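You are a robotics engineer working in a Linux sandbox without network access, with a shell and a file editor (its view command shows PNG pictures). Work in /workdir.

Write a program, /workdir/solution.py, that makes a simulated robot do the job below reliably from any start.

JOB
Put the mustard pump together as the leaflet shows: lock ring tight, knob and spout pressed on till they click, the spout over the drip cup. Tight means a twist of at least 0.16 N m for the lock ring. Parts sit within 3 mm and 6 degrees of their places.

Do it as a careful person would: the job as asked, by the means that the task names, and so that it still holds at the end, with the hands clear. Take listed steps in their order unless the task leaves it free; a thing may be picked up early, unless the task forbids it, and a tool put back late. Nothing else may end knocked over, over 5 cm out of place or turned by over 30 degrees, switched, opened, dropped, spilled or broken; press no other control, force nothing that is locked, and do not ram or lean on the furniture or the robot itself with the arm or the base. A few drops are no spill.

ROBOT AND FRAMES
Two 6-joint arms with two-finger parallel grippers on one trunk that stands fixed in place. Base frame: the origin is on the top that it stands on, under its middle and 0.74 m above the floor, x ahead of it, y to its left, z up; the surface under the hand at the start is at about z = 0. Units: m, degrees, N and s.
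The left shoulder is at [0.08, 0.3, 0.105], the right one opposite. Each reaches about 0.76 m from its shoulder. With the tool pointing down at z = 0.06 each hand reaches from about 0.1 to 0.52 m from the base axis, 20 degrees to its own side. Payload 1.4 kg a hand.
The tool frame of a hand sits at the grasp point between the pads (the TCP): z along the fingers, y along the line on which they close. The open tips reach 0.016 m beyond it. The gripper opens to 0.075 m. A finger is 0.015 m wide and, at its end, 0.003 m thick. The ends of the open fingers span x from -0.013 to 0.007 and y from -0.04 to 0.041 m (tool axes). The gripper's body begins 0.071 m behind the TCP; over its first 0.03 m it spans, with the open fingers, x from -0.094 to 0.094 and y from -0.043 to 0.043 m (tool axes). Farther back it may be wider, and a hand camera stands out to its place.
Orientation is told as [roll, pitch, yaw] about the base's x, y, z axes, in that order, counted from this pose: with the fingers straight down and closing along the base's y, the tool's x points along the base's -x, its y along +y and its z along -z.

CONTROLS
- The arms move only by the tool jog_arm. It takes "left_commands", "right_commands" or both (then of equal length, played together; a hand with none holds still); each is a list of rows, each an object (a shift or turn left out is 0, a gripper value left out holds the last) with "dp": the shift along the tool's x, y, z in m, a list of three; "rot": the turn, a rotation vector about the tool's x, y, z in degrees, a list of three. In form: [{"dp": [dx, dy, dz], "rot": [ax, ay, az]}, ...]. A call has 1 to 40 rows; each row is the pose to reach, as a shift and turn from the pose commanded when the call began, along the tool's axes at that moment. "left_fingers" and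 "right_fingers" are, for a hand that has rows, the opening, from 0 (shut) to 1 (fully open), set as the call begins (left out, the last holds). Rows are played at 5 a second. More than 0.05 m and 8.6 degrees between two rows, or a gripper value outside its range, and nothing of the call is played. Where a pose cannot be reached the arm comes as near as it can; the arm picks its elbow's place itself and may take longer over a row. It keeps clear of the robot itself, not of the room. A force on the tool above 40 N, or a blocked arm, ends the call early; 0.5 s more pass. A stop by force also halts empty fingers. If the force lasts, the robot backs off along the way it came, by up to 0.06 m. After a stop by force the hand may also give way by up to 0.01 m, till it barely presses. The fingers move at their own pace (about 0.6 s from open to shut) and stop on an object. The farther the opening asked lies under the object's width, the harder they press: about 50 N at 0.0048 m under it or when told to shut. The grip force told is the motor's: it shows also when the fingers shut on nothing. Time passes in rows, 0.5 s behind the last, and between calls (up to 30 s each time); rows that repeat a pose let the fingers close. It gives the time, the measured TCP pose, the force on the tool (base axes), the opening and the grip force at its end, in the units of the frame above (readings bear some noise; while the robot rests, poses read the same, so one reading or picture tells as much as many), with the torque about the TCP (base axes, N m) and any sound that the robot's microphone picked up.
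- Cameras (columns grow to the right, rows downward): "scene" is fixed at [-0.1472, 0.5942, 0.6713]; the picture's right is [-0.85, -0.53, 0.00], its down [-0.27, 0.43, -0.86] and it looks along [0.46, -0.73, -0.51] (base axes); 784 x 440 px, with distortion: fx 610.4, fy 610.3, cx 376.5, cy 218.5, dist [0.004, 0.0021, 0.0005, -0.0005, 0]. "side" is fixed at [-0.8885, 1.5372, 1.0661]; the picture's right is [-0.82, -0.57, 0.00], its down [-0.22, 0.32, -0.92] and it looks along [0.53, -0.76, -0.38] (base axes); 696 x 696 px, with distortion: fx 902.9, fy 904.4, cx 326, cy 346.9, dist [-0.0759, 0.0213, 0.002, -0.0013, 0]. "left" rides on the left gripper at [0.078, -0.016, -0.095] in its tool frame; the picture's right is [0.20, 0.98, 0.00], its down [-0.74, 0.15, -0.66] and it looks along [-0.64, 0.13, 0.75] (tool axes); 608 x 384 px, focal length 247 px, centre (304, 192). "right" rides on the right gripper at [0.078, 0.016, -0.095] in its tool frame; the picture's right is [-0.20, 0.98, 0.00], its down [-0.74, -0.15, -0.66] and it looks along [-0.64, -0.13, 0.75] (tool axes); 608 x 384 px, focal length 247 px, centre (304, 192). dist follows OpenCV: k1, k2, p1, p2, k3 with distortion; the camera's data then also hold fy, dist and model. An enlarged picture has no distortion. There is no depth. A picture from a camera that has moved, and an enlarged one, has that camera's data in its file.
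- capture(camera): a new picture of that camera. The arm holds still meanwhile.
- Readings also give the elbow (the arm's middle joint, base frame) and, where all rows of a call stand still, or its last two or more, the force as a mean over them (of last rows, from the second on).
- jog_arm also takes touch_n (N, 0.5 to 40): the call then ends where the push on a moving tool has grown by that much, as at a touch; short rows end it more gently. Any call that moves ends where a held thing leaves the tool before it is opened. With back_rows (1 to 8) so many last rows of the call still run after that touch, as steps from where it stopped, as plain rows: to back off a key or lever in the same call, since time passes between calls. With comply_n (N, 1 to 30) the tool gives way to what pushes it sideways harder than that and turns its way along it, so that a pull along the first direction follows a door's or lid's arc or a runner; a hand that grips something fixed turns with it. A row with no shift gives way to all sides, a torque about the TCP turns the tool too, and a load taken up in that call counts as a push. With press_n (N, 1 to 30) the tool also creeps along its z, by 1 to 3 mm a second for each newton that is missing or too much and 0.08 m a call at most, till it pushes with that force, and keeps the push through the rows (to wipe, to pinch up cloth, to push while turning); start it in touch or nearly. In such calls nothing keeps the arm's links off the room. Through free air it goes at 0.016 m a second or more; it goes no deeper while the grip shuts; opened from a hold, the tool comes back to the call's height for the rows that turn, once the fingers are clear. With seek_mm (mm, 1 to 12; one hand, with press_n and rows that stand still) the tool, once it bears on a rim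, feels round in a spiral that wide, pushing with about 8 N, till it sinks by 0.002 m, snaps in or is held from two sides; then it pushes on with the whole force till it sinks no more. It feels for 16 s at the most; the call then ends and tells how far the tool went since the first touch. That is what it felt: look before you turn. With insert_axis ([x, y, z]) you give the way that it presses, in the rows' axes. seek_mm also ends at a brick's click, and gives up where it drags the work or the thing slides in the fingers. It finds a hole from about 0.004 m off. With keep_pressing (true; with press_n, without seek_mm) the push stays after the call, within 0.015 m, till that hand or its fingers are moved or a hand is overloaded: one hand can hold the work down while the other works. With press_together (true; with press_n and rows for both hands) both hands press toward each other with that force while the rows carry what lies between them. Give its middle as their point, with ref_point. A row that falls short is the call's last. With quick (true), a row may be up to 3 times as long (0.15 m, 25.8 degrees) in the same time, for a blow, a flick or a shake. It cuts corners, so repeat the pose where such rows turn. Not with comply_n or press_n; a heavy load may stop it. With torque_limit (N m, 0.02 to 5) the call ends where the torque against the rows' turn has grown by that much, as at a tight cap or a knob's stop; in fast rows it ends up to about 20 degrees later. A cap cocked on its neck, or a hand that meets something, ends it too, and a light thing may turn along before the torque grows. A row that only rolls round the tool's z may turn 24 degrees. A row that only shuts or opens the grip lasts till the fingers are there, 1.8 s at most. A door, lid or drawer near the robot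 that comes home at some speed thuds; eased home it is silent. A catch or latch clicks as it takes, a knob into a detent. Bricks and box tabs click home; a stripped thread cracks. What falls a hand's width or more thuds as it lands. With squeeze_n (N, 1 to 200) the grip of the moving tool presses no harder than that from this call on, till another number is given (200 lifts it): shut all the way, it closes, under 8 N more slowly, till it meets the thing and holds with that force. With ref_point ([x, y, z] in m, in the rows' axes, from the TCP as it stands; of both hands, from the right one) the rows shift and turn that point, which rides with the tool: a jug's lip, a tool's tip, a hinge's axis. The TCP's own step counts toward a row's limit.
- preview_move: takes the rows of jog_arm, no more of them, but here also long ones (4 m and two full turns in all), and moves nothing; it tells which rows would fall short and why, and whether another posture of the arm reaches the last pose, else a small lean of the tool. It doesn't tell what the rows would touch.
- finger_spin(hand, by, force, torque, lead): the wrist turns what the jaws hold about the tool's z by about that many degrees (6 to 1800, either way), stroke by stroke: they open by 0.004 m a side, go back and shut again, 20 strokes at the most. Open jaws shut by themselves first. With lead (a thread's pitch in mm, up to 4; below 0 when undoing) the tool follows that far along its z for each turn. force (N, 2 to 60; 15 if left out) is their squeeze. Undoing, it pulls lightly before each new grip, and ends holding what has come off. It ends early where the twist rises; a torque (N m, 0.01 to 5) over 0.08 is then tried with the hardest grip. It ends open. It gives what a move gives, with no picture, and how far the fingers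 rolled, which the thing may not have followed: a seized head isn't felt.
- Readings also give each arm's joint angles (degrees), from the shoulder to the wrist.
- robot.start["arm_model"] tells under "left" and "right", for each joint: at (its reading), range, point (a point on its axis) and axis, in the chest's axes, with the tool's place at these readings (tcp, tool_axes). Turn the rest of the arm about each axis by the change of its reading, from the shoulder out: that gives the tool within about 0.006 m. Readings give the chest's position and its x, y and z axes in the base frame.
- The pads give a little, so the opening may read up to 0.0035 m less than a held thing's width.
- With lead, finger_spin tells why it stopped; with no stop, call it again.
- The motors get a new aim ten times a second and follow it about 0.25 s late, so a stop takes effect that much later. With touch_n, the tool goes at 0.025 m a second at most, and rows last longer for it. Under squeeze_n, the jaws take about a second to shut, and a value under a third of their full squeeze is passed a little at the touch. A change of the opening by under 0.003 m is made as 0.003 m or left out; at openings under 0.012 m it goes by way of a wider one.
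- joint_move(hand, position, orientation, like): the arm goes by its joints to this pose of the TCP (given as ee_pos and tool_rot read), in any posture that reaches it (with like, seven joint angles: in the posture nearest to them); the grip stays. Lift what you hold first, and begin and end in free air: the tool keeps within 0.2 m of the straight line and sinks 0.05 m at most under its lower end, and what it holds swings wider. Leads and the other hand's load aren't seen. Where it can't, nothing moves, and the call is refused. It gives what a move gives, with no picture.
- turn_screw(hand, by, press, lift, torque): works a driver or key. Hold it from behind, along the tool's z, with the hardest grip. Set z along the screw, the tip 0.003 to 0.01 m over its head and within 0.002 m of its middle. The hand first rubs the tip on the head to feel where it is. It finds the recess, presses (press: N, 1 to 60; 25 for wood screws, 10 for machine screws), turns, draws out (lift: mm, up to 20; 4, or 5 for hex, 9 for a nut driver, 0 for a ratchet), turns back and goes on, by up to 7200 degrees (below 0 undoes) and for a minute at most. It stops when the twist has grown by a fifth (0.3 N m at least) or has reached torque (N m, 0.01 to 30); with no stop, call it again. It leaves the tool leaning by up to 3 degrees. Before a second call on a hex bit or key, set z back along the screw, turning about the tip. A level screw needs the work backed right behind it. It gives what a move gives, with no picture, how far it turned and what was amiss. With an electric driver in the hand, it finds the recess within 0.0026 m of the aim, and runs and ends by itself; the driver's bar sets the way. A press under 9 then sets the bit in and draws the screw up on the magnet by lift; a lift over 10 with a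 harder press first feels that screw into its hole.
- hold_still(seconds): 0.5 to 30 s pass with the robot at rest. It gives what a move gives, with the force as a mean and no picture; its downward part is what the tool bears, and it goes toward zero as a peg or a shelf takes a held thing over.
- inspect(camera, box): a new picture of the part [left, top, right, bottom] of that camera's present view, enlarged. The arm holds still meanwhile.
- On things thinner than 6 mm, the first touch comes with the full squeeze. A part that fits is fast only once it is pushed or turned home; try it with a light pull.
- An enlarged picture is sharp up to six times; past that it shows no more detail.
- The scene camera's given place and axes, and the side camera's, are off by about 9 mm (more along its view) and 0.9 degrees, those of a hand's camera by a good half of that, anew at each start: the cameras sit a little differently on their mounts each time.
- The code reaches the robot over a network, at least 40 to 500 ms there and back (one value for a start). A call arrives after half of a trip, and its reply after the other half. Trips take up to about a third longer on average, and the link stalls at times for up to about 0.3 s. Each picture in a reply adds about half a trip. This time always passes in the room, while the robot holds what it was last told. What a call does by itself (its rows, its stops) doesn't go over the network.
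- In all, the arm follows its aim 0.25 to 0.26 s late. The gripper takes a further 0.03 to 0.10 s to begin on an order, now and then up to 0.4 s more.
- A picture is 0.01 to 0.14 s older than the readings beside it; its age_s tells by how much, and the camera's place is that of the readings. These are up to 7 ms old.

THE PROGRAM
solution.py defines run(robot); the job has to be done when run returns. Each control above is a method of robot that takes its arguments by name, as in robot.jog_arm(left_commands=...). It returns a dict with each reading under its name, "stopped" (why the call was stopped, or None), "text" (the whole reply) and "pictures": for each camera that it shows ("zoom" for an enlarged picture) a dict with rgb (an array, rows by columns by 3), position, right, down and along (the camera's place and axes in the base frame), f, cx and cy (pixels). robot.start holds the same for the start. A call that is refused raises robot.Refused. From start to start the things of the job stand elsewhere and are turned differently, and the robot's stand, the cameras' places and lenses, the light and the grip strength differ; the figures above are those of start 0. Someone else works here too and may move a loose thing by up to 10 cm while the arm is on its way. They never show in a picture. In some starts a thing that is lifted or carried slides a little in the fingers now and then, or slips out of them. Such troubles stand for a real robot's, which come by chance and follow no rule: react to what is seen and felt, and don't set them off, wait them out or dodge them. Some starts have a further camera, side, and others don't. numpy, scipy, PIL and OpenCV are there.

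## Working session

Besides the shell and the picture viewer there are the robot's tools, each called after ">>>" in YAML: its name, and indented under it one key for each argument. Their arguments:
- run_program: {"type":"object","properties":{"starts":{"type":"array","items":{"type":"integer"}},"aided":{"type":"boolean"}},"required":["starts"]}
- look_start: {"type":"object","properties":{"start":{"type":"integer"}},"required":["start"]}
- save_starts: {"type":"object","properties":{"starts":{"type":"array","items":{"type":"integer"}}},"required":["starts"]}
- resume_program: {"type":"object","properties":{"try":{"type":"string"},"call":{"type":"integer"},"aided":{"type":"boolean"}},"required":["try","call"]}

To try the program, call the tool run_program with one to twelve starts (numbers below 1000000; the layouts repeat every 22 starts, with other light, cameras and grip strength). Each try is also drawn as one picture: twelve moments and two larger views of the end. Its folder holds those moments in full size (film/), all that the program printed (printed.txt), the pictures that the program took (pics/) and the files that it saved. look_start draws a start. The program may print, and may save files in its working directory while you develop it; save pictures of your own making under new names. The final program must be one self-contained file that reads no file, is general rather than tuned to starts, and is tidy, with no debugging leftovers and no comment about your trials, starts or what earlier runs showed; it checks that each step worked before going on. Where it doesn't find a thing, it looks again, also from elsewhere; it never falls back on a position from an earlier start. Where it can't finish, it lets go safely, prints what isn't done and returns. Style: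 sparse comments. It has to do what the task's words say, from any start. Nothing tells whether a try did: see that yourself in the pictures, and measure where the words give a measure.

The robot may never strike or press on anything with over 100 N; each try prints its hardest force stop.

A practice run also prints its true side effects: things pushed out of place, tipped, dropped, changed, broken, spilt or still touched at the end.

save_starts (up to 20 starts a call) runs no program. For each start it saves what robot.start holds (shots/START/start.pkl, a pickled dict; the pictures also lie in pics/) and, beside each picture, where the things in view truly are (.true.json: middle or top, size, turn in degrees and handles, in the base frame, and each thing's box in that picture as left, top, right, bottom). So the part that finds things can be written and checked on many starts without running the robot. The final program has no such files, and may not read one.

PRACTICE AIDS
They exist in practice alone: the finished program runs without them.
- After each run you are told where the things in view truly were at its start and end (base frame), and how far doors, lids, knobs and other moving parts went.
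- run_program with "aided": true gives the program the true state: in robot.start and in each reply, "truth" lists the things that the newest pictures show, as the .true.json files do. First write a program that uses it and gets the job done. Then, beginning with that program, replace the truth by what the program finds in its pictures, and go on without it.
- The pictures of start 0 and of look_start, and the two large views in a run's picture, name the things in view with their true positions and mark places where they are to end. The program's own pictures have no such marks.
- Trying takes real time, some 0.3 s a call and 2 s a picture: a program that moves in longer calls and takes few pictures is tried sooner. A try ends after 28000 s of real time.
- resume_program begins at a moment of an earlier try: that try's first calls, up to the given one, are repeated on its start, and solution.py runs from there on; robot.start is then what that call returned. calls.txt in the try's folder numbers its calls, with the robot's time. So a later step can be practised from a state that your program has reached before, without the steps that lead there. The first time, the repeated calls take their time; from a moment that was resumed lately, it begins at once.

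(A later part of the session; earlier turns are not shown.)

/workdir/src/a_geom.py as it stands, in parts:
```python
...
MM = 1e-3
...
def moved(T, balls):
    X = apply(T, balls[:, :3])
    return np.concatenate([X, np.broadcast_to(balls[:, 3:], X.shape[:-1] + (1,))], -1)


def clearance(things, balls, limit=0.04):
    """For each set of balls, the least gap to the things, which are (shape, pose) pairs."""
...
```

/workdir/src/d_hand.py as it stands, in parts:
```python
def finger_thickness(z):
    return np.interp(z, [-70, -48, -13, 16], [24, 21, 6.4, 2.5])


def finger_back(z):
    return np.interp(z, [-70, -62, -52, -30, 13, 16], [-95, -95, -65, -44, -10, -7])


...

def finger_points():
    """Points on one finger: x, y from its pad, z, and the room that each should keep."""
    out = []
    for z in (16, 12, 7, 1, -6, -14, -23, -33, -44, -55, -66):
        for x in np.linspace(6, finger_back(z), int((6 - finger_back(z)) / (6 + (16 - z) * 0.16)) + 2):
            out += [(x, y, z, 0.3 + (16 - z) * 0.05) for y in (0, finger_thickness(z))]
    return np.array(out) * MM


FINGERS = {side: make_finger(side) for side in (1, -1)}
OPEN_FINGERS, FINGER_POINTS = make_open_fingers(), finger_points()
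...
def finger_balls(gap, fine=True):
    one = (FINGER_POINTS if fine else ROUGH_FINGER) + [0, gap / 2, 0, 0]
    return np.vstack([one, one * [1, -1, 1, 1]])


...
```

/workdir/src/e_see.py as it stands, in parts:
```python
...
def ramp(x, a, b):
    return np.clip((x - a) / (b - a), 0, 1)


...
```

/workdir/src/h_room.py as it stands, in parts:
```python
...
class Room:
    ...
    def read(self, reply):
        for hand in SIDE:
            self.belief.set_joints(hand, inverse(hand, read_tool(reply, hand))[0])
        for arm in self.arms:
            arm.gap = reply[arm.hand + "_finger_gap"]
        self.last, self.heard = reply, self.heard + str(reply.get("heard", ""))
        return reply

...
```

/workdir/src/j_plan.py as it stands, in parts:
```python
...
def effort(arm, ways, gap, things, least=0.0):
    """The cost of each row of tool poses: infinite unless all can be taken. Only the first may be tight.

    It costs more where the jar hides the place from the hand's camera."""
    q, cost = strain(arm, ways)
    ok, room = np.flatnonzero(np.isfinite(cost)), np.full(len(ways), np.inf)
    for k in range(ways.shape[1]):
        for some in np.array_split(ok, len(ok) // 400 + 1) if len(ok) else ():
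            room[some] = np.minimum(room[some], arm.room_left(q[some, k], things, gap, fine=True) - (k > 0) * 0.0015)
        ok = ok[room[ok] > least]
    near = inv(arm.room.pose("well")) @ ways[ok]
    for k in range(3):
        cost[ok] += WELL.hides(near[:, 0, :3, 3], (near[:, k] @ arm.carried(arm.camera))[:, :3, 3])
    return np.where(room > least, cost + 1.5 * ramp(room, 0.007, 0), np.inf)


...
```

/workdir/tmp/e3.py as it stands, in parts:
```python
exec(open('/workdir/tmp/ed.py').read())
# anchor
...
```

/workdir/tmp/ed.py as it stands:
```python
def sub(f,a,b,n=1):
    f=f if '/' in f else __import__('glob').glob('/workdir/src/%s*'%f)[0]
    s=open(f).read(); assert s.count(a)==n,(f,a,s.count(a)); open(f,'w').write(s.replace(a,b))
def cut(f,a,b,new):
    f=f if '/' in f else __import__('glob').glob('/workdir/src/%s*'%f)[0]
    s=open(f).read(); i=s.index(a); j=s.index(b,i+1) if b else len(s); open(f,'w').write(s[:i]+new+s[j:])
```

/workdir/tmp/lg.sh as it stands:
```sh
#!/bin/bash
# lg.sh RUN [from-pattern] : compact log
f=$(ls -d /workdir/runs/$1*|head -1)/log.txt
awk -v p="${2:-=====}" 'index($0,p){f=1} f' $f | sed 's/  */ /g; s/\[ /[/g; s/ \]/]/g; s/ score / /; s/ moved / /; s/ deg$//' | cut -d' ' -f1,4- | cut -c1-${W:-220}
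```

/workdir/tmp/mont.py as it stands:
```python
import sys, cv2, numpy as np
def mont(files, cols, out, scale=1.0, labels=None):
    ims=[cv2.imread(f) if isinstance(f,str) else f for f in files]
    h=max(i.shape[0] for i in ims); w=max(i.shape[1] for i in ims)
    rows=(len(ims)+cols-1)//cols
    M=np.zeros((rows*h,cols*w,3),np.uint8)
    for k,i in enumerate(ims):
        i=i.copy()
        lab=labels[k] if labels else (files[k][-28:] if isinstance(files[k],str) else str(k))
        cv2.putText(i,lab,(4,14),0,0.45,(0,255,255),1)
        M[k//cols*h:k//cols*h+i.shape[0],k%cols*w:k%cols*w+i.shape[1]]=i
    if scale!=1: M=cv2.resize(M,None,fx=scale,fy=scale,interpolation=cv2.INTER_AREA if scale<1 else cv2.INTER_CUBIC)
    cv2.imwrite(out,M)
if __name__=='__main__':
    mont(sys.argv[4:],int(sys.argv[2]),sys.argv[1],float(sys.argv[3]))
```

```bash
cd /workdir; cat src/g_motion.py; cat tmp/p2.py tmp/all.sh; cat tmp/f3.py
```

```text
# ---------------------------------------------------------------- moving

STIFFNESS = np.array([80, 80, 80, 40, 10, 10])
FRICTION = np.array([0.25, 0.65, 0.85, 0.95, 0.5, 0.55]) * DEG
JOINT_WEIGHTS = np.array([1, 1, 1, 0.7, 0.5, 0.4])
OPENING, APPROACH = 0.075, 0.05
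RAISED, REST = np.array([[0, -25, 85, 60, 90, 0], [-40, 15, 65, 60, 90, 0]]) * DEG


def read_tool(reply, hand):
    R = Rotation.from_euler("xyz", reply[hand + "_tool_rot"], degrees=True).as_matrix()
    return pose(R, np.array(reply[hand + "_ee_pos"])) @ DOWN


def softness(hand, q):
    """How far the tool yields to each newton from below."""
    X = forward(hand, q[..., None, :] + np.eye(7, 6, -1) * 1e-5)[..., :3, 3]
    J = (X[..., 1:, :] - X[..., :1, :]) / 1e-5
    return length((J * J[..., 2:] / STIFFNESS[:, None]).sum(-2))


class Arm:
    def __init__(self, room, hand):
        self.room, self.hand, self.camera = room, hand, hand + " camera"
        self.aim, self.adrift, self.held, self.hold, self.gap = self.q, True, None, None, OPENING
        self.bend, self.offset, self.lead, self.friction = np.zeros(6), np.zeros(6), np.zeros(6), FRICTION

    @property
    def q(self):
        return self.room.belief.q[self.hand]

    @property
    def other(self):
        return next(arm for arm in self.room.arms if arm is not self)

    def tool(self, q=None):
        return forward(self.hand, (self.q if q is None else q) + self.room.belief.joint_error(self.hand))

    def carried(self, name):
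        """The pose in the tool's frame of something that rides on it."""
        return inv(self.tool()) @ self.room.belief.pose(name)

    def solve(self, T):
        """Joint angles for tool poses, and how far they keep from the arm's limits."""
        q, left = inverse(self.hand, T)
        q = q - self.room.belief.joint_error(self.hand)
        return q, np.minimum(np.minimum(q - LIMITS[0], LIMITS[1] - q).min(-1), (left - 0.004) * 8)

    def load(self):
        return np.zeros((0, 4)) if self.held is None else moved(self.carried(self.held), self.held.balls)

    def cloud(self, q=None, gap=None):
        q = self.q if q is None else q
        hand = moved(self.tool(q), hand_balls(self.hand, gap or self.gap, False))
        return Cloud(np.vstack([hand, arm_balls(self.hand, q)])), np.eye(4)

    def solids(self, T=None, gap=None):
        """The hand's exact shape at a tool pose; where none is given, as it is now and with the arm."""
        arm = [] if T is not None else [(Cloud(arm_balls(self.hand, self.q)), np.eye(4))]
        T, gap = self.tool() if T is None else T, self.gap if gap is None else gap
        body = Cloud(hand_balls(self.hand, gap)[-len(BODY_BALLS):])
        return [(FINGERS[side], T @ shift([0, side * gap / 2, 0])) for side in (1, -1)] + [(body, T)] + arm

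    def room_left(self, qs, things, gap=None, fine=False, load=np.zeros((0, 4))):
        """The least gap between the arm and the things, or the arm itself, at each set of joint angles."""
        gap, T = self.gap if gap is None else gap, self.tool(qs)
        arm = arm_balls(self.hand, qs + self.room.belief.joint_error(self.hand))
        rough = moved(T, np.vstack([hand_balls(self.hand, gap, False), load]))
        own = (length(rough[:, ::2, None, :3] - arm[:, None, :6, :3]) - rough[:, ::2, None, 3]).min((1, 2)) - 0.035
        hand = moved(T, np.vstack([hand_balls(self.hand, gap), load])) if fine else rough
        return np.min([clearance(things, hand), clearance(things, arm), clearance(GUARDS, rough), 2 * own], axis=0)

    def give(self, q, push):
        """How far the soft joints yield to the load's weight and to a push down through it."""
        if self.held is None:
            return np.zeros(6)
        point = apply(self.carried(self.held), self.held.shape.centre[None] * [[1, 1, 1], [0, 0, 1]])
        forces = self.held.weight, -push
        return sum(jacobian(self.hand, q, p)[2] * f for p, f in zip(point, forces)) / STIFFNESS

    def anchor(self):
        """Commands the pose that the arm is in, so that the pose from which rows count is known."""
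        robot, last = self.room.robot, self.room.last
        self.aim, self.bend = inverse(self.hand, read_tool(last, self.hand))[0] - self.offset, np.zeros(6)
        with suppress(robot.Refused):
            self.room.read(robot.joint_move(hand=self.hand, position=last[self.hand + "_ee_pos"],
                                            orientation=last[self.hand + "_tool_rot"], like=last[self.hand + "_joint angles"]))
            self.adrift = False

    def play(self, aims, push=0, **options):
        """Plays rows of joint angles, ending with a push in N. Gives the last reply."""
        if self.adrift:
            self.anchor()
        if "fingers" in options:
            options[self.hand + "_fingers"] = float(np.clip(options.pop("fingers") / OPENING, 0, 1))
        bend, at = self.give(aims[-1], push), self.aim + self.offset + self.bend
        share = ramp(np.arange(1, len(aims) + 1), 0, max(len(aims) - 3, 1))[:, None]
        way = np.vstack([at, aims + self.offset + self.bend + share * (bend - self.bend)])
        pieces = (self.strides(way) * 0.8).astype(int) + 1
        rows = np.vstack([np.linspace(a, b, n + 1)[1:] for a, b, n in zip(way, way[1:], pieces)])
        for chunk in np.array_split(rows, (len(rows) + 39) // 40):
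            steps, at = untwist(inv(forward(self.hand, at)) @ forward(self.hand, chunk)), chunk[-1]
            options[self.hand + "_commands"] = [{"dp": s[:3].tolist(), "rot": (s[3:] / DEG).tolist()} for s in steps]
            reply = self.room.read(self.room.robot.jog_arm(**options))
            if reply["stopped"] or "out of reach" in reply["text"]:
                self.aim, self.adrift = self.q, True
                raise Stopped("the %s arm was stopped: %s" % (self.hand, reply["stopped"] or "out of reach"))
        self.aim, self.bend = aims[-1], bend
        return reply

    def follow(self, qs, dwell=2, **options):
        """Plays a way with each joint led by its friction, and comes to rest at its end."""
        qs, at, self.lead, leads = np.vstack([qs, [qs[-1]] * dwell]), self.q, np.zeros(6), []
        for q in np.vstack([qs[1:], qs[-1]]):
            moving = np.abs(q - at) > 0.1 * DEG
            self.lead, at = np.where(moving, np.sign(q - at), self.lead), np.where(moving, q, at)
            leads.append(self.lead * self.friction)
        return self.play(np.vstack([qs + leads, qs[-1]]), **options)

    def strides(self, qs):
        """The steps between joint angles, in rows at full pace."""
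        T = forward(self.hand, qs)
        step = untwist(inv(T[:-1]) @ T[1:])
        return np.max([length(step[:, :3]) / 0.035, length(step[:, 3:]) / (6 * DEG),
                       np.abs(np.diff(qs, axis=0)).max(1) / (8 * DEG)], axis=0)

    def rows(self, corners, pace=1.0, things=()):
        """Rows through the corners that start and end gently and go slowly close to the things."""
        way = [self.aim] + list(corners)
        fine = np.vstack([way[0]] + [np.linspace(a, b, 41)[1:] for a, b in zip(way, way[1:])])
        care = np.interp(self.room_left(fine[1:], things, load=self.load()), [0.005, 0.03], [3.5, 1])
        s = np.r_[0, np.cumsum(self.strides(fine) * care + 1e-9)] / pace
        n = int(s[-1]) + 3
        speed = np.minimum(np.minimum(np.arange(1, n + 1), np.arange(n, 0, -1)), 2.5)
        at = np.cumsum(speed) / speed.sum() * s[-1]
        return np.stack([np.interp(at, s, joint) for joint in fine.T], -1)

    def waypoints(self, ends, count):
        """Random postures: some between the ends and lifted, some with the tool drawn away from an end."""
        rng = self.room.rng
        lifted = ends[0] + rng.choice([0, 0, 0.3, 0.5, 0.7, 1, 1], (count, 1)) * (ends[1] - ends[0])
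        lifted[:, 1:4] += rng.uniform(0, 1, (count, 1)) * (RAISED - lifted)[:, 1:4]
        lifted += rng.normal(size=lifted.shape) * rng.uniform(0, 25 * DEG, (count, 1))
        up, back, aside = rng.uniform(0, 0.16, (3, count)) * (rng.random((3, count)) < 0.7)
        T = shift(0.3 * aside[:, None] * rng.normal(size=(count, 3))) @ raised(drawn_back(self.tool(ends[0]), back), up)
        return np.vstack([lifted, self.solve(T)[0]]).clip(LIMITS[0] + 3 * DEG, LIMITS[1] - 3 * DEG)

    def route(self, goal, things, gap):
        """Corners of a free way through the joints' space, from two trees that grow towards each other."""
        load, ends, wanted = self.load(), np.array([self.q, goal]), 0.025
        tight = self.room_left(ends, things, gap, load=load) - 0.002
        steps = lambda a, b, size: np.linspace(a, b, int(np.abs(a - b).max() / (size * DEG)) + 3)

        def free(qs):
            away = length(self.tool(qs)[:, None, :3, 3] - self.tool(ends)[:, :3, 3])
            need = (tight + 0.2 * (away - 0.04).clip(0) * (away / 0.15).clip(0, 1)).min(1).clip(None, wanted)
            return self.room_left(qs, things, gap, load=load) >= need

        def shortened(way):
            way = np.vstack([steps(a, b, 20)[1:] for a, b in zip(way, way[1:])])
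            corners, at = [self.q], -1
            while at < len(way) - 1:
                at = next((k for k in range(len(way) - 1, at + 1, -1) if free(steps(corners[-1], way[k], 2)).all()), at + 1)
                corners.append(way[at])
            return corners[1:]

        if tight[1] < -0.015:
            return None
        if free(steps(*ends, 2)).all():
            return [goal]
        trees = [[self.q]], [[goal]]
        for k, wanted in enumerate(np.interp(np.arange(60), [20, 60], [0.025, 0.012])):
            mine, others = trees[k % 2], trees[1 - k % 2]
            tips, far = (np.array([way[-1] for way in tree]) for tree in (mine, others))
            apart = cdist(tips * JOINT_WEIGHTS, far * JOINT_WEIGHTS) * self.room.rng.uniform(1, 2, (len(tips), len(far)))
            near, meet = np.unravel_index(np.argsort(apart, axis=None)[:8], apart.shape)
            aims = np.vstack([far[meet], self.waypoints(ends[::1 - k % 2 * 2], 12)])
            near = np.r_[near, cdist(aims[len(near):] * JOINT_WEIGHTS, tips * JOINT_WEIGHTS).argmin(1)]
            lines = [steps(tips[n], aim, 2.5) for n, aim in zip(near, aims)]
            oks = np.split(free(np.vstack(lines)), np.cumsum([len(line) for line in lines])[:-1])
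            for i, (n, line, ok) in enumerate(zip(near, lines, oks)):
                if ok.all() and i < len(meet):
                    return shortened((mine[n] + others[meet[i]][::-1])[::1 - k % 2 * 2])
                reach = len(ok) - 1 if ok.all() else int(0.8 * ok.argmin())
                if reach > 1:
                    mine.append(mine[n] + [line[reach]])
        return None

    def travel(self, goal, fingers=None):
        """Goes to joint angles round whatever is in the way. An empty hand may open or close meanwhile."""
        gap = self.gap if fingers is None else max(self.gap, fingers)
        if np.abs(goal - self.q).max() < 0.5 * DEG and abs(self.gap - (fingers or self.gap)) < 3 * MM:
            return
        things = lambda: self.room.things(self.held) + [self.other.cloud()]
        apart = self.room_left(goal[None], [self.other.cloud()], gap, load=self.load())[0] > 0.015
        corners = self.route(goal, things(), gap) if apart else None
        if corners is None and self.other.held is None and not self.other.parked():
            self.other.park()
            corners = self.route(goal, things(), gap)
        if corners is None:
            raise NoWay("no free way for the %s arm" % self.hand)
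        self.follow(self.rows(corners, 0.8 if self.held else 1.0, things()), 4, **({} if fingers is None else {"fingers": fingers}))
        if length((self.tool() - self.tool(goal))[:3, 3]) > 0.03:
            raise Failed("the %s arm fell short" % self.hand)
        self.learn(0.6)

    def learn(self, share):
        """Puts the last move's miss down partly to a lasting offset and partly to friction."""
        miss = self.q - self.aim
        if np.abs(miss).max() > 5 * DEG:
            return
        offset = np.clip(self.offset - share * miss, -2.5 * DEG, 2.5 * DEG)
        self.aim, self.offset = self.aim + self.offset - offset, offset
        self.friction = np.clip(0.95 * self.friction + 0.05 * FRICTION - 0.3 * self.lead * miss.clip(-FRICTION, FRICTION),
                                0.7 * FRICTION, 1.7 * FRICTION)

    def parked(self):
        return np.abs(self.q - REST).max() < 6 * DEG

    def park(self):
        if not self.parked():
            self.travel(REST)

    def line(self, T, step=0.01):
        """Joint angles along a straight way of the tool from its aim to T."""
        start = self.tool(self.aim)
        d = untwist(inv(start) @ T)
        n = int(max(length(d[:3]), length(d[3:]) * 0.15) / step) + 1
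        return self.solve(start @ twist(np.linspace(0, 1, n + 1)[1:, None] * d))[0].clip(*LIMITS)

    def glide(self, T, step=0.01, **options):
        return self.follow(self.line(T, step), **options)

    def settle(self, T, within=1.0 * MM, tries=3, step=0.008, point=np.zeros(3)):
        """Brings the tool to rest at T. Gives how far a point of it is off."""
        for _ in range(tries):
            self.glide(T, step)
            self.learn(0.4)
            off = length((self.tool() - T)[:3] @ np.r_[point, 1])
            if off < within:
                break
        return off

    def grip(self, gap, squeeze=200):
        self.play([self.aim] * 5, fingers=gap, squeeze_n=squeeze)

    def let_go(self):
        """Eases off, opens and draws back."""
        self.play([self.q])
        self.grip(min(max(self.hold.loose, self.gap + 0.008 * (self.gap < self.hold.open - 3 * MM)), OPENING))
        self.held = None
        self.glide(drawn_back(self.tool(), APPROACH), 0.007)
exec(open('/workdir/dev/lib.py').read())
for n in [int(a) for a in sys.argv[1:]]:
    tap=type('T',(),{'start':{'right_ee_pos':0}})(); job=load(f'dev/lay{n}.pkl',tap); room=job.room; out=[]; t0=time.time()
    for part in PARTS:
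        t1=time.time(); c,*r=job.plan.first_grip(part)
        if np.isinf(c): out.append('%s NONE'%part.name[-4:].upper())
        else:
            arm,hold,G=r; T=room.pose(part)@G; o=job.plan.onward(arm,part,hold,G)
            if c>4.5 or o[1]!='place': out.append('%s %s%d t%.0f %.1f %s %.1f (%.0fs)'%(part.name[-4:],arm.hand[0],part.holds.index(hold),np.arccos(-T[2,2])/DEG,c,o[1],o[0],time.time()-t1))
        room.hang(part,'well',room.pose('well')@part.seat,1,1); job.seated.append(part)
    print(n,'%.0fs'%(time.time()-t0),' | '.join(out),flush=True)
python $1 0 1 3 4 5 6 7 8 9 10 > tmp/o1.txt 2>&1 & python $1 11 13 14 15 16 17 18 19 20 21 > tmp/o2.txt 2>&1; wait; cat tmp/o1.txt tmp/o2.txt | sed 's/\b0\././g; s/np.float64//g'
exec(open('/workdir/dev/lib.py').read())
for n in [int(a) for a in sys.argv[1:]]:
    tap=type('T',(),{})(); job=load(f'runs/029_start{n}/s_close.pkl',tap); room=job.room; F=job.finder; B=room.pose('board'); off=B[:3,3]-np.r_[tap.truth['blue drying board']['centre'][:2],0]
    t=tap.truth['pump spout']; D=lambda T: length(apply(T,SPOUT.shape.centre[None])[0]-off-t['centre'])*1e3
    if SPOUT in room.belief: T=room.pose(SPOUT); print(n,'found d%.0f lean %.0f/%d roll %.0f'%(D(T),lean(T)/DEG,t['tilt'],np.arcsin(T[2,0])/DEG)); continue
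    for part,spot,pics in job.close:
        t0=time.time(); vol=F.volume(pics,spot*[1,1,0]-[.09,.09,0],spot*[1,1,0]+[.09,.09,.15])
        g=F.candidates(vol,part,pics)
        print(n,len(pics),'%.1fs'%(time.time()-t0),' | '.join('%.2f %.2f d%.0f l%.0f r%.0f'%(s,f.merit(),D(f.T),lean(f.T)/DEG,np.arcsin(f.T[2,0])/DEG) for s,tl,f in g[:6]),t['tilt'])
        gs=sorted((F.refine(vol,part,*x) for x in F.guesses(vol,part,(0,0.012))),key=lambda g:-g[0])[:24]; t0=time.time()
        fits=[(s,fit_pose(part.shape,T,pics,doubt_of(part,T,5,10),room.screens(part),searches=3,slack=.6*MM)) for s,tl,T in gs]
        fits.sort(key=lambda f:-f[1].merit())
        print('   wide %.1fs'%(time.time()-t0),' | '.join('%.2f %.2f %.2f d%.0f l%.0f r%.0f'%(s,F.rate(vol,part,95,f.T[None])[0],f.merit(),D(f.T),lean(f.T)/DEG,np.arcsin(f.T[2,0])/DEG) for s,f in fits[:6]))
```

```bash
cd /workdir; cat > tmp/e.py <<'E'
exec(open('/workdir/tmp/ed.py').read())
cut('d_','def finger_points','FINGERS = ','''def finger_points():
    """Points on one finger: x, y from its pad, z, and the room that each should keep."""
    out = [(finger_back(z), z) for z in (-28, -38, -50, -53, -58, -60, -62)]
    for z in (16, 12, 7, 1, -6, -14, -23, -33, -44, -55, -66):
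        out += [(x, z) for x in np.linspace(6, finger_back(z), int((6 - finger_back(z)) / (6 + (16 - z) * 0.16)) + 2)]
    return np.array([(x, y, z, 0.3 + (16 - z) * 0.065) for x, z in out for y in (0, finger_thickness(z))]) * MM


''')
sub('j_','''    It costs more where the jar hides the place from the hand's camera."""''','''    It costs more where the jar hides the place from the hand's camera, or is close to the back of the hand."""''')
sub('j_','''    return np.where(room > least, cost + 1.5 * ramp(room, 0.007, 0), np.inf)''','''    back = finger_balls(gap)[np.tile(FINGER_POINTS[:, 2] < -0.04, 2)]
    if len(ok):
        cost[ok] += 2 * ramp(clearance([(WELL, np.eye(4))], moved(near[:, 0], back), 0.012), 0.012, 0)
    return np.where(room > least, cost + 1.5 * ramp(room, 0.007, 0), np.inf)''')
E
python3 tmp/e.py; cat src/a_geom.py | sed -n 1,140p
```

```text
"""Puts the mustard pump together: cup, lid, barrel, ball, spring, plunger, lock ring, knob, spout.

The cameras and the arms' joints are calibrated on the drying board and the well. The parts are
found by colour and fitted by their outlines. Grips and paths are planned against a model of the room.
"""
from collections import Counter
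from contextlib import suppress
from functools import cache

import cv2
import numpy as np
from scipy.ndimage import gaussian_filter, gaussian_filter1d, maximum_filter
from scipy.spatial import ConvexHull
from scipy.spatial.distance import cdist
from scipy.spatial.transform import Rotation

MM = 1e-3
DEG = np.pi / 180
EX, EY, EZ = np.eye(3)


class Failed(Exception):
    """A step did not work."""


class Stopped(Failed):
    """The robot ended a move early."""


class Shifted(Failed):
    """The well is not where it was."""


class Lost(Failed):
    """A part can't be found."""


class NoWay(Failed):
    """An arm has no free way; nothing has moved."""


# ---------------------------------------------------------------- poses

def unit(v):
    return v / (np.linalg.norm(v, axis=-1, keepdims=True) + 1e-12)


def length(v):
    return np.linalg.norm(v, axis=-1)


def pose(R=np.eye(3), p=(0, 0, 0)):
    R, p = np.asarray(R), np.asarray(p)
    T = np.zeros(np.broadcast_shapes(R.shape[:-2], p.shape[:-1]) + (4, 4))
    T[..., :3, :3], T[..., :3, 3], T[..., 3, 3] = R, p, 1
    return T


def shift(p):
    return pose(p=p)


def turn(axis, angle):
    K = np.cross(np.eye(3), np.asarray(axis, float))
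    a = np.asarray(angle, float)[..., None, None]
    return pose(np.eye(3) + np.sin(a) * K + (1 - np.cos(a)) * K @ K)


def inv(T):
    R = np.swapaxes(T[..., :3, :3], -1, -2)
    return pose(R, -(R @ T[..., :3, 3:])[..., 0])


def apply(T, X):
    return X @ np.swapaxes(T[..., :3, :3], -1, -2) + T[..., None, :3, 3]


def twist(v):
    v = np.array(v, float)
    return pose(Rotation.from_rotvec(v[..., 3:].reshape(-1, 3)).as_matrix().reshape(v.shape[:-1] + (3, 3)), v[..., :3])


def untwist(T):
    rotation = Rotation.from_matrix(T[..., :3, :3].reshape(-1, 3, 3)).as_rotvec()
    return np.concatenate([T[..., :3, 3], rotation.reshape(T.shape[:-2] + (3,))], -1)


def raised(T, height):
    return shift(np.multiply.outer(height, EZ)) @ T


def drawn_back(T, distance):
    return T @ shift(-np.multiply.outer(distance, EZ))


def about(point, T):
    return shift(point) @ T @ shift(-np.asarray(point))


def swing(a, b):
    """The least rotation that takes direction a to direction b."""
    axis = np.cross(a, b)
    return turn(unit(axis) if length(axis) > 1e-9 else EX, np.arctan2(length(axis), a @ b))


def lean(T):
    return np.arccos(np.clip(T[..., 2, 2], -1, 1))


def heading(T):
    return np.arctan2(T[..., 1, 0] - T[..., 0, 1], T[..., 0, 0] + T[..., 1, 1])


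def wrap(a):
    return (a + np.pi) % (2 * np.pi) - np.pi


def spread(mm, deg, frame=np.eye(4), pivot=(0, 0, 0)):
    """Covariance of a pose in its own axes, from deviations along the axes in which it is `frame`.

    The turns are about pivot, a point in its own axes."""
    s = np.r_[np.ones(3) * mm * MM, np.ones(3) * deg * DEG]
    A = np.kron(np.eye(2), frame[:3, :3].T)
    A[:3, 3:] = np.cross(np.eye(3), np.array(pivot, float)) @ A[3:, 3:]
    return A @ np.diag(s ** 2) @ A.T


# ---------------------------------------------------------------- shapes

class Shape:
    """A rigid thing made of tubes and convex blocks, with its edges. Sizes are given in mm."""

    def __init__(self, opaque=True):
        self.tubes, self.blocks, self.rims, self.corners, self.opaque = [], [], [], [], opaque

    def rim(self, stuff, centre, tangent, radius, middle, half_arc, crease):
        """Samples of a rounded edge whose normals lie within half_arc of middle."""
        one = np.ones((len(centre), 1))
        self.rims.append(np.hstack([centre, tangent * one, middle * one,
                                    one * [radius, np.cos(half_arc), crease, STUFFS.index(stuff)]]))
```

```bash
cd /workdir; sed -n 140,330p src/a_geom.py
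```

```text
                                    one * [radius, np.cos(half_arc), crease, STUFFS.index(stuff)]]))

    def ridge(self, stuff, r, z, first, last, crease=False, bevel=0.1, T=np.eye(4)):
        """A circular edge whose normals rise from first to last degrees."""
        a, rise = np.linspace(0, 2 * np.pi, int(np.clip(3 * r, 24, 64)), endpoint=False), (first + last) / 2 * DEG
        out, along = np.c_[np.cos(a), np.sin(a), 0 * a], np.c_[-np.sin(a), np.cos(a), 0 * a]
        self.rim(stuff, apply(T, (out * r + EZ * z) * MM), along @ T[:3, :3].T, bevel * MM,
                 (out * np.cos(rise) + EZ * np.sin(rise)) @ T[:3, :3].T, abs(last - first) / 2 * DEG, crease)
        return self

    def tube(self, stuff, r, z0, z1, bore=0, at=(0, 0, 0), axis=EZ, bevel=(0.1, 0.1), creases="", ends="bt", sides=True):
        T = shift(np.array(at) * MM) @ swing(EZ, unit(np.array(axis, float)))
        r, z0, z1, bore, low, high = np.array([r, z0, z1, bore, *bevel]) * MM
        self.tubes.append((inv(T), r, z0, z1, bore, max(low, high), stuff))
        self.corners.append(apply(T, np.array([[x, y, z] for x in (-r, r) for y in (-r, r) for z in (z0, z1)])))
        for end, z, up, b in (("b", z0, -1, low), ("t", z1, 1, high)):
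            if end in ends:
                self.ridge(stuff, (r - b) / MM, (z - up * b) / MM, 0, 90 * up, end in creases, b / MM, T)
                if bore:
                    self.ridge(stuff, bore / MM + 0.1, z / MM - 0.1 * up, 90 * up, 180 * up, end.upper() in creases, 0.1, T)
        R = T[:3, :3]
        n = int((z1 - z0 - low - high) / (2 * MM) + 0.5)
        if n > 0 and sides:
            z = np.linspace(z0 + low, z1 - high, 2 * n + 1)[1::2]
            self.rim(stuff, apply(T, np.outer(z, EZ)), R[:, 2], r, R[:, 0], np.pi, False)
        return self

    def ball(self, stuff, r, at):
        k = np.arange(50) + 0.5
        tangents = unit(np.c_[np.cos(2.4 * k), np.sin(2.4 * k), np.tan(np.arcsin(k / 50))])
        self.rim(stuff, np.tile(np.array(at) * MM, (50, 1)), tangents, r * MM, EZ, np.pi, False)
        return self.tube(stuff, r, -r, r, at=at, bevel=(r, r), ends="")

    def wire(self, stuff, points, r=0.01, outward=EZ, half_arc=np.pi):
        points = np.array(points, float) * MM
        self.rim(stuff, (points[1:] + points[:-1]) / 2, unit(np.diff(points, axis=0)), r * MM, outward, half_arc, False)
        self.corners.append(points)
        return self

    def block(self, stuff, points):
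        points = np.array(points, float) * MM
        planes = np.unique(ConvexHull(points).equations.round(7), axis=0)
        self.blocks.append((planes, 0.0, stuff))
        self.corners.append(points)
        return self

    def box(self, stuff, lo, hi, bevel=0.4, upright=None, creases=False, step=3, edges=True, solid=True):
        """upright is the radius of the four standing edges, where it differs from bevel."""
        lo, hi, b = np.array(lo) * MM, np.array(hi) * MM, bevel * MM
        u = b if upright is None else upright * MM
        if solid:
            self.blocks.append((np.vstack([np.c_[np.eye(3), -hi], np.c_[-np.eye(3), lo]]), max(b, u), stuff))
            self.corners.append(np.array([lo, hi]))
        for k in range(3 if edges else 0):
            rho, gap = (u, b) if k == 2 else (b, u)
            n = max(int((hi[k] - lo[k] - 2 * gap) / (step * MM)), 1)
            for si in (-1, 1):
                for sj in (-1, 1):
                    side = np.insert([si, sj], k, 0)
                    c = np.tile((lo + hi) / 2 + side * ((hi - lo) / 2 - rho), (n, 1))
                    c[:, k] = np.linspace(lo[k] + gap, hi[k] - gap, 2 * n + 1)[1::2]
                    self.rim(stuff, c, np.eye(3)[k], rho, unit(side), np.pi / 4, creases)
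        return self

    def done(self):
        corners = np.vstack(self.corners)
        self.lo, self.hi = corners.min(0), corners.max(0)
        self.centre, self.radius = (self.lo + self.hi) / 2, length(self.hi - self.lo) / 2
        self.edges = np.vstack(self.rims) if self.rims else np.zeros((0, 13))
        return self

    def distances(self, X, hollow=True):
        for T, r, z0, z1, bore, bevel, stuff in self.tubes:
            Y = X @ T[:3, :3].T + T[:3, 3]
            rho = np.hypot(Y[..., 0], Y[..., 1])
            a = np.maximum(rho - r, bore - rho) if bore and hollow else rho - r
            b = np.maximum(z0 - Y[..., 2], Y[..., 2] - z1)
            yield stuff, np.hypot(np.maximum(a, 0), np.maximum(b, 0)) + np.minimum(np.maximum(a, b), 0)
        for planes, bevel, stuff in self.blocks:
            d = X @ planes[:, :3].T + planes[:, 3]
            yield stuff, (length(np.maximum(d, 0)) + np.minimum(d.max(-1), 0) if bevel else d.max(-1))

    def distance(self, X, hollow=True):
        return np.min([d for stuff, d in self.distances(X, hollow)], axis=0)

    def skin(self, count):
        """Points of the surface: the outermost in many directions, and others spread between them."""
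        rng = np.random.default_rng(0)
        X = rng.uniform(self.lo - MM, self.hi + MM, (40000, 3))
        X = X[np.abs(self.distance(X, False)) < 0.3 * MM]
        chosen = list(np.unique((X / (self.hi - self.lo) @ rng.normal(size=(3, count * 2 // 3))).argmax(0)))
        while len(chosen) < count:
            chosen.append(cdist(X, X[chosen]).min(1).argmax())
        return X[rng.permutation(chosen)]

    def hides(self, X, eye, grow=0.0):
        """Whether the shape lies between each point of X and the eye."""
        hidden = np.zeros(len(X), bool)
        ray = eye - X
        t = np.clip(((self.centre - X) * ray).sum(1) / (ray * ray).sum(1), 0, 1)
        near = length(X + t[:, None] * ray - self.centre) < self.radius + grow
        if not (near.any() and self.opaque):
            return hidden
        X, ray = X[near], ray[near]
        hit = np.zeros(len(X), bool)
        for planes, bevel, stuff in self.blocks:
            d = planes[:, :3] @ X.T + planes[:, 3:] + 0.3 * bevel + 0.2 * MM - grow
            rate = planes[:, :3] @ ray.T + 1e-12
            t = -d / rate
            hit |= np.where(rate < 0, t, 0).max(0).clip(0) < np.where(rate > 0, t, 1).min(0).clip(None, 1)
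        for T, r, z0, z1, bore, bevel, stuff in self.tubes:
            Y, v, m = apply(T, X), ray @ T[:3, :3].T + 1e-12, 0.3 * bevel + 0.2 * MM - grow
            ta, tb = (z0 + m - Y[:, 2]) / v[:, 2], (z1 - m - Y[:, 2]) / v[:, 2]
            vv = v[:, 0] ** 2 + v[:, 1] ** 2
            mid = -(Y[:, 0] * v[:, 0] + Y[:, 1] * v[:, 1]) / vv
            miss = Y[:, 0] ** 2 + Y[:, 1] ** 2 - mid ** 2 * vv
            half = np.sqrt(np.maximum((r - m) ** 2 - miss, 0) / vv)
            t0 = np.maximum(np.minimum(ta, tb), mid - half).clip(0)
            t1 = np.minimum(np.maximum(ta, tb), mid + half).clip(None, 1)
            inner = np.sqrt(np.maximum((bore + m) ** 2 - miss, 0) / vv) if bore else 0
            hit |= (t0 < t1) & ((t0 < mid - inner) | (t1 > mid + inner))
        hidden[near] = hit
        return hidden

    def outline(self, eye, most=400):
        """Points of the visible outline and creases, with their outward directions and their stuff."""
        E = self.edges
        c, t, m, rho, arc = E[:, :3], E[:, 3:6], E[:, 6:9], E[:, 9:10], E[:, 10]
        v = eye - c
        v -= t * (v * t).sum(1, keepdims=True)
        s = np.minimum(rho / (length(v)[:, None] + 1e-9), 0.9)
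        v = unit(v)
        side = np.cross(t, v)
        found = []
        for sign in (1, -1):
            n = sign * side * np.sqrt(1 - s * s) + v * s
            found.append(np.c_[c + rho * n, n, E[:, 12]][(n * m).sum(1) >= arc - 1e-9])
        crease = (E[:, 11] > 0) & ((m * v).sum(1) > 0.78)
        found.append(np.c_[c + rho * m, side, -np.ones(len(c))][crease])
        P = np.vstack(found)
        if len(P) > most:
            P = P[np.linspace(0, len(P) - 1, most).astype(int)]
        P = P[~self.hides(P[:, :3] + 0.3 * MM * P[:, 3:6] * (P[:, 6:] >= 0), eye)]
        return P[:, :3], P[:, 3:6], P[:, 6].astype(int)


class Cloud:
    """A thing made of balls: rows of centre and radius."""

    def __init__(self, balls):
        self.c, self.r = balls[:, :3], balls[:, 3]
        self.lo, self.hi = (self.c - self.r[:, None]).min(0), (self.c + self.r[:, None]).max(0)

    def distance(self, X):
        return (cdist(X, self.c) - self.r).min(1)

    def hides(self, X, eye, grow=0.0):
        ray, c = X - eye, self.c - eye
        far = (ray * ray).sum(1)[:, None]
        along = ray @ c.T
        t = np.clip(along / far, 0, 1)
        return (t * t * far - 2 * t * along + (c * c).sum(1) < (self.r + grow) ** 2).any(1)


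def moved(T, balls):
    X = apply(T, balls[:, :3])
    return np.concatenate([X, np.broadcast_to(balls[:, 3:], X.shape[:-1] + (1,))], -1)


def clearance(things, balls, limit=0.04):
    """For each set of balls, the least gap to the things, which are (shape, pose) pairs."""
    gap = np.full(len(balls), limit)
    middle = balls[:, ::4, :3].mean(1)
    extent = (length(balls[..., :3] - middle[:, None]) + balls[..., 3]).max(1) + limit
    beyond = lambda shape, Y: np.maximum(shape.lo - Y, Y - shape.hi).max(-1)
    for shape, T in things:
        sets = np.flatnonzero((beyond(shape, (middle - T[:3, 3]) @ T[:3, :3]) < extent) & (gap > -0.015))
        Y, r = (balls[sets, :, :3] - T[:3, 3]) @ T[:3, :3], balls[sets, :, 3]
        near = beyond(shape, Y) - r < gap[sets, None]
        if near.any():
            np.minimum.at(gap, sets[near.nonzero()[0]], shape.distance(Y[near]) - r[near])
    return gap
```

```bash
cd /workdir; time sh tmp/all.sh tmp/p2.py
```

```text
0 23s rrel l2 t18 7.1 hand_over 4.6 (5s) | pout r2 t6 13.2 hand_over 11.5 (5s)
1 15s lid r0 t30 5.3 place 3.6 (2s) | nger r0 t60 8.4 place 3.6 (1s) | pout r4 t1 9.5 hand_over 8.1 (3s)
3 20s  cup r0 t53 5.4 place 4.0 (3s) | lid l0 t37 5.6 place 3.9 (2s) | pout r0 t44 6.0 place 4.5 (3s)
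4 27s lid r0 t30 5.8 place 3.8 (3s) | knob r1 t0 9.9 hand_over 8.2 (5s) | pout r3 t8 10.7 hand_over 9.7 (4s)
5 16s pout r5 t32 9.7 hand_over 8.6 (3s)
6 16s pout r4 t2 10.0 hand_over 7.6 (3s)
7 19s pout r4 t9 8.9 hand_over 7.2 (3s)
8 19s  cup r0 t37 6.4 place 1.5 (2s) | pout r4 t4 9.6 hand_over 8.1 (4s)
9 19s lid r0 t22 5.6 place 3.6 (2s) | pout r4 t10 9.7 hand_over 8.1 (3s)
10 25s rrel l2 t3 6.8 hand_over 4.4 (6s) | nger r1 t17 6.6 hand_over 5.6 (4s) | pout r4 t25 10.5 hand_over 7.8 (3s)
11 21s pout r4 t25 11.0 hand_over 8.5 (4s)
13 22s pout r5 t50 9.4 hand_over 8.3 (4s)
14 24s rrel l1 t3 7.7 place 4.7 (9s) | pout r1 t37 5.9 place 3.9 (2s)
15 22s lid r0 t30 5.1 place 2.7 (3s) | knob r1 t23 8.5 hand_over 7.8 (5s) | pout r3 t39 8.4 hand_over 8.1 (3s)
16 17s pout r1 t31 7.3 place 3.8 (3s)
17 15s lid l0 t35 4.9 put_down 4.8 (2s) | pout r5 t43 10.1 hand_over 8.2 (3s)
18 18s ring r0 t23 4.8 place 3.9 (1s) | pout r4 t6 9.0 hand_over 8.2 (3s)
19 19s pout l5 t32 9.9 hand_over 6.9 (2s)
20 21s lid l0 t14 5.7 put_down 5.6 (2s) | pout r1 t23 5.9 place 3.5 (2s)
21 19s rrel r0 t30 6.1 place 2.7 (3s) | pout r5 t26 12.0 hand_over 10.1 (3s)
real	3m20.441s
user	5m44.971s
sys	0m45.544s
```

```bash
cd /workdir; ls runs/042_start11 | head -50; ls runs/042_start11/pics | head -100 | tr '\n' ' '; W=200 tmp/lg.sh 042_start13 | awk '{n=substr($1,2)+0} n>=440&&n<=520' | head -70
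```

```text
calls.txt
film
film.png
log.txt
pics
printed.txt
solution.py
000_left.json 000_left.png 000_right.json 000_right.png 000_scene.json 000_scene.png 000_side.json 000_side.png 007_zoom.json 007_zoom.png 008_zoom.json 008_zoom.png 011_left.json 011_left.png 013_left.json 013_left.png 016_left.json 016_left.png 019_left.json 019_left.png 022_left.json 022_left.png 023_zoom.json 023_zoom.png 026_zoom.json 026_zoom.png 029_right.json 029_right.png 031_right.json 031_right.png 034_right.json 034_right.png 037_right.json 037_right.png 040_right.json 040_right.png 041_zoom.json 041_zoom.png 044_right.json 044_right.png 046_right.json 046_right.png 047_right.json 047_right.png 048_right.json 048_right.png 049_right.json 049_right.png 050_right.json 050_right.png 053_right.json 053_right.png 054_zoom.json 054_zoom.png 056_right.json 056_right.png 057_zoom.json 057_zoom.png 060_right.json 060_right.png 061_zoom.json 061_zoom.png 063_right.json 063_right.png 064_zoom.json 064_zoom.png 067_right.json 067_right.png 068_zoom.json 068_zoom.png 070_right.json 070_right.png 071_zoom.json 071_zoom.png 074_right.json 074_right.png 075_zoom.json 075_zoom.png 077_right.json 077_right.png 078_zoom.json 078_zoom.png 081_right.json 081_right.png 082_zoom.json 082_zoom.png 084_right.json 084_right.png 085_zoom.json 085_zoom.png 088_right.json 088_right.png 089_zoom.json 089_zoom.png 091_right.json 091_right.png 092_zoom.json 092_zoom.png 095_right.json 095_right.png #442 obs r:lid 0.75/148 1.2 | r:arrel 0.88/114 0.4 | l:well 0.94!/7 0.6 | l:lid 0.79/175 0.4 | l:arrel 0.94/109 0.4 | s:well 0.93/22 0.4 | s:lid 0.69/268 0.3 | s:arrel 0.85/97 0.2 | r:unger 0.84/98 1.
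#442 SITS True aside 1.3 h -0.1
#442 DONE plunger [20.1 -0.1 136.5] yaw 30.1 lean 0.5 truth [0.396, -0.206, 0.189] yaw 138.0 tilt 0 well [0.342, -0.207] -89.0
#442 SAVED s_plunger
#442 ===== lock ring
#442 GRASP lock ring right 0 tilt 26 [205.2 -378.6 6.6] yaw 61.8 lean 12.1
#443 travel r [-9 11 115 77 100 -16] [2.2 -0.22 -1.68]
#445 obs r:well 0.64/113 2.9 | r:board 0.94/66 0.9 | r:well 0.64/119 0.2 | r: ring 0.17!/107 8.5
#445 TROUBLE Failed the lock ring is not where it was truth [0.162, -0.338, 0.012] yaw -12.0 tilt 0 well [0.342, -0.207] -89.0
#449 obs r: ring 0.11!/106 8.4
#449 travel l [-40 15 65 60 90 0] [1.45 -0.35 -1.87]
#451 travel r [18 -14 106 83 119 -84] [-1.31 -0.47 -0.74]
#454 obs r:well 0.76/203 1.8 | r:board 0.85/221 0.4 | r:well 0.76/220 0.2
#454 travel r [-29 -30 106 67 69 56] [-1. -0. -0.52]
#456 obs r:well 0.72/52 4.5 | WIDEN | r:board 0.82/202 5.3 | r:well 0.49/52 1.2
#456 travel r [-61 -10 96 83 66 89] [1.24 -0.43 -0.82]
#458 obs r:well 0.74/187 3.2 | r:board 0.96/122 0.6 | r:well 0.74/192 0.2
#458 travel r [-40 15 65 60 90 0] [-0.28 1.64 2.53]
#459 obs s:well 0.79/280 0.2 | s:board 0.82/392 0.3 | s:well 0.79/281 0.1
#459 travel r [-40 15 65 60 90 1] [0. 0. 0.]
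#460 travel r [-40 15 65 60 90 1] [0. 0. 0.]
#461 travel r [-40 15 65 60 90 1] [0. 0. 0.]
#462 CLOSER lock ring False
#463 travel r [-17 1 88 65 68 23] [-0.55 -0.4 -5.29]
#466 obs r:well 0.56/41 0.5 | r:board 0.79/142 0.5 | r:well 0.56/41 0.3
#466 travel r [-38 27 71 75 39 99] [0.48 1.02 2.16]
#469 obs r:well 0.67/233 2.5 | r:board 0.87/235 0.7 | r:well 0.66/233 0.2
#469 travel r [-13 29 52 81 76 106] [-0.06 0.41 1.98]
#471 obs r:well 0.68/160 1.3 | r:board 0.80/164 0.5 | r:well 0.68/162 0.2
#471 CLOSER lock ring False
#472 travel r [-50 13 76 73 78 101] [1.21 -2.39 -3.57]
#475 obs r:board 0.89/113 1.7
#475 travel r [-67 21 74 78 55 76] [-0.17 0.58 0.56]
#478 obs r:board 0.96/111 2.5
#478 travel r [-56 10 81 70 70 74] [0.32 -0.57 0.36]
#480 obs r:board 0.99/66 1.3
#480 CLOSER lock ring False
#481 travel l [14 -4 103 66 45 85] [0.32 1.52 3.05]
#483 obs l:well 0.92/101 5.0 | l:board 0.87/227 0.8 | l:well 0.92/101 0.2
#483 travel l [34 14 67 73 62 105] [0.05 -1.59 -0.32]
#485 obs l:well 0.73/236 1.8 | l:board 0.93/241 0.5 | l:well 0.72/229 0.1
#485 travel l [5 -9 91 67 65 -106] [-1.77 -0.92 -0.06]
#487 obs l:well 0.66/260 1.7 | l:board 0.78/308 0.3 | l:well 0.66/253 0.2
#487 travel l [-40 15 65 60 90 0] [-2.09 -2.31 -0.42]
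#488 travel r [42 -29 103 83 98 -26] [-1.36 -1.7 1.95]
#490 obs r:well 0.66/254 1.8 | r:board 0.70/252 1.4 | r:well 0.65/270 0.1
#490 travel r [-65 -1 83 77 68 -92] [1.97 1.31 -5.54]
#492 obs r:well 0.79/137 1.6 | r:board 0.72/138 0.5 | r:well 0.81/134 0.2
#492 travel r [48 -28 105 81 74 63] [0.01 -2.54 1.49]
#494 obs r:well 0.68/116 3.1 | r:board 0.73/271 0.9 | r:well 0.67/112 0.4
#494 travel r [-40 15 65 60 90 0] [2.03 1.85 -0.96]
#495 obs s:well 0.80/285 0.1 | s:board 0.82/391 0.2 | s:well 0.80/285 0.1
#495 travel r [-40 15 65 60 90 0] [0. 0. 0.]
#496 travel r [-40 15 66 59 90 0] [0. 0. 0.]
#497 travel r [-40 15 66 59 90 0] [0. 0. 0.]
#498 CLOSER lock ring False
#499 travel r [-13 21 63 79 73 16] [1.07 -1.23 3.]
#502 obs r:well 0.88/21 1.4 | r:board 0.86/144 0.3 | r:well 0.92!/20 0.1
#502 travel r [-26 32 57 80 56 105] [-1.07 1.29 0.9]
#505 obs r:well 0.69/187 2.3 | r:board 0.82/156 0.7 | r:well 0.69/187 0.1
#505 travel r [-11 15 77 64 78 108] [2.8 0.19 -8.14]
#507 obs r:well 0.73/130 1.0 | r:board 0.87/145 0.2 | r:well 0.72/130 0.1
#507 CLOSER lock ring False
#509 travel l [74 11 77 82 120 -104] [0.43 -3.49 -2.54]
#511 obs l:well 0.63/182 1.3 | l:board 0.94/295 1.3 | l:well 0.68/188 0.1
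#511 travel l [-22 1 81 69 46 -111] [-1.85 -0.53 -1.87]
#513 obs l:well 0.87!/13 1.4 | l:board 0.86/233 3.2 | l:well 0.90!/12 0.2
#513 travel l [52 22 51 66 57 -95] [0.29 2.4 3.02]
#515 obs l:well 0.78/66 2.6 | l:board 0.88/85 0.3 | l:well 0.81/64 0.1
#515 travel l [-40 15 65 60 90 0] [1.34 0.92 -3.25]
```

```bash
cd /workdir; ls runs/042_start13/pics | awk -F_ '$1>=444 && $1<=462' | grep png | tr '\n' ' '; python3 tmp/mont.py tmp/m.jpg 3 0.8 $(ls runs/042_start13/pics/*.png | awk -F/ '{n=substr($NF,1,3)+0} n>=444&&n<=462' | head -9)
```

```text
444_zoom.png 454_zoom.png 456_right.png 457_zoom.png 458_zoom.png 460_zoom.png 
```

View /workdir/tmp/m.jpg

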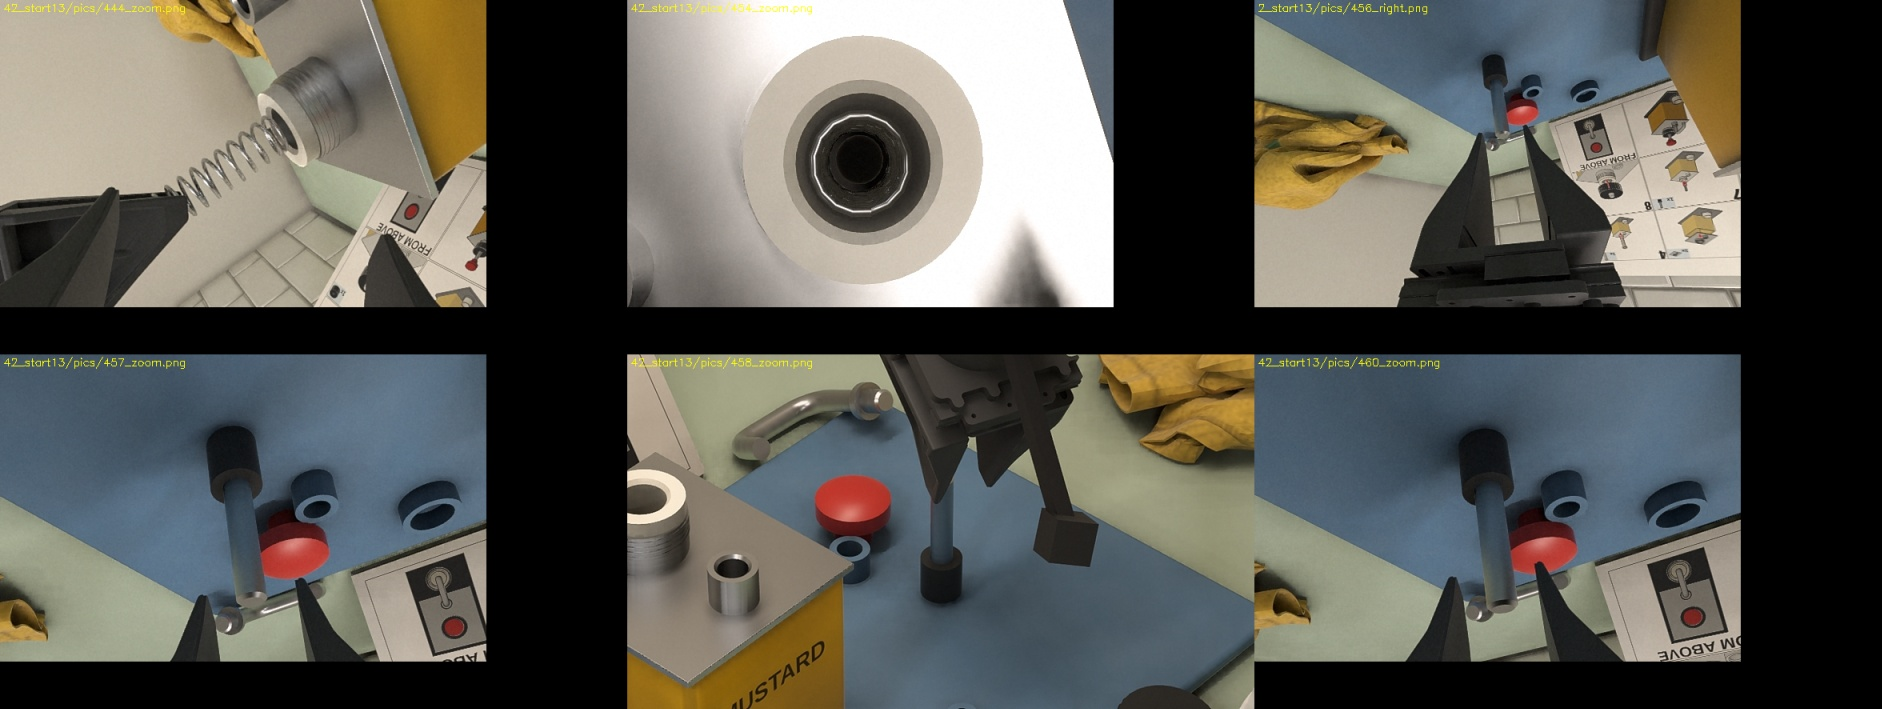

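```bash
cd /workdir; tail -3 runs/042_start13/calls.txt | cut -c1-150; sed -n '440,446p' runs/042_start13/calls.txt | cut -c1-120; ls runs/042_start13/pics | awk -F_ '$1>=480' | grep png | tr '\n' ' '; ls runs/042_start13/*.pkl
```

```text
548 1178.7 s jog_arm
549 1179.7 s jog_arm
550 1184.8 s jog_arm
440 926.5 s inspect
441 926.7 s inspect
442 927.0 s inspect
443 935.4 s jog_arm
444 935.6 s capture
445 936.0 s inspect
446 937.2 s jog_arm
480_zoom.png 486_zoom.png 487_zoom.png 488_zoom.png 490_right.png 491_zoom.png 494_zoom.png 499_right.png 502_right.png 504_right.png 506_zoom.png 507_right.png 508_right.png 509_right.png 511_right.png 512_zoom.png 514_right.png 515_zoom.png 517_right.png 518_zoom.png 520_right.png 521_zoom.png 523_right.png 524_zoom.png 527_right.png 528_zoom.png 530_left.png 532_left.png 534_left.png 537_right.png 539_right.png 541_right.png 544_zoom.png 545_right.png 546_right.png 547_right.png 549_right.png 550_zoom.png 552_right.png 553_zoom.png 555_right.png 556_zoom.png 559_left.png 561_left.png 563_left.png 566_right.png 570_right.png 572_right.png 574_zoom.png 575_right.png 576_right.png 577_right.png 579_right.png 580_zoom.png 582_right.png 583_zoom.png 585_right.png 586_zoom.png 588_right.png 589_zoom.png 591_right.png 592_zoom.png 594_right.png 595_zoom.png runs/042_start13/s_ball.pkl
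runs/042_start13/s_barrel.pkl
runs/042_start13/s_dripcup.pkl
runs/042_start13/s_found.pkl
runs/042_start13/s_held119.pkl
runs/042_start13/s_held171.pkl
runs/042_start13/s_held222.pkl
runs/042_start13/s_held284.pkl
runs/042_start13/s_held316.pkl
runs/042_start13/s_held360.pkl
runs/042_start13/s_held390.pkl
runs/042_start13/s_held421.pkl
runs/042_start13/s_held52.pkl
runs/042_start13/s_lid.pkl
runs/042_start13/s_plunger.pkl
runs/042_start13/s_spring.pkl
```

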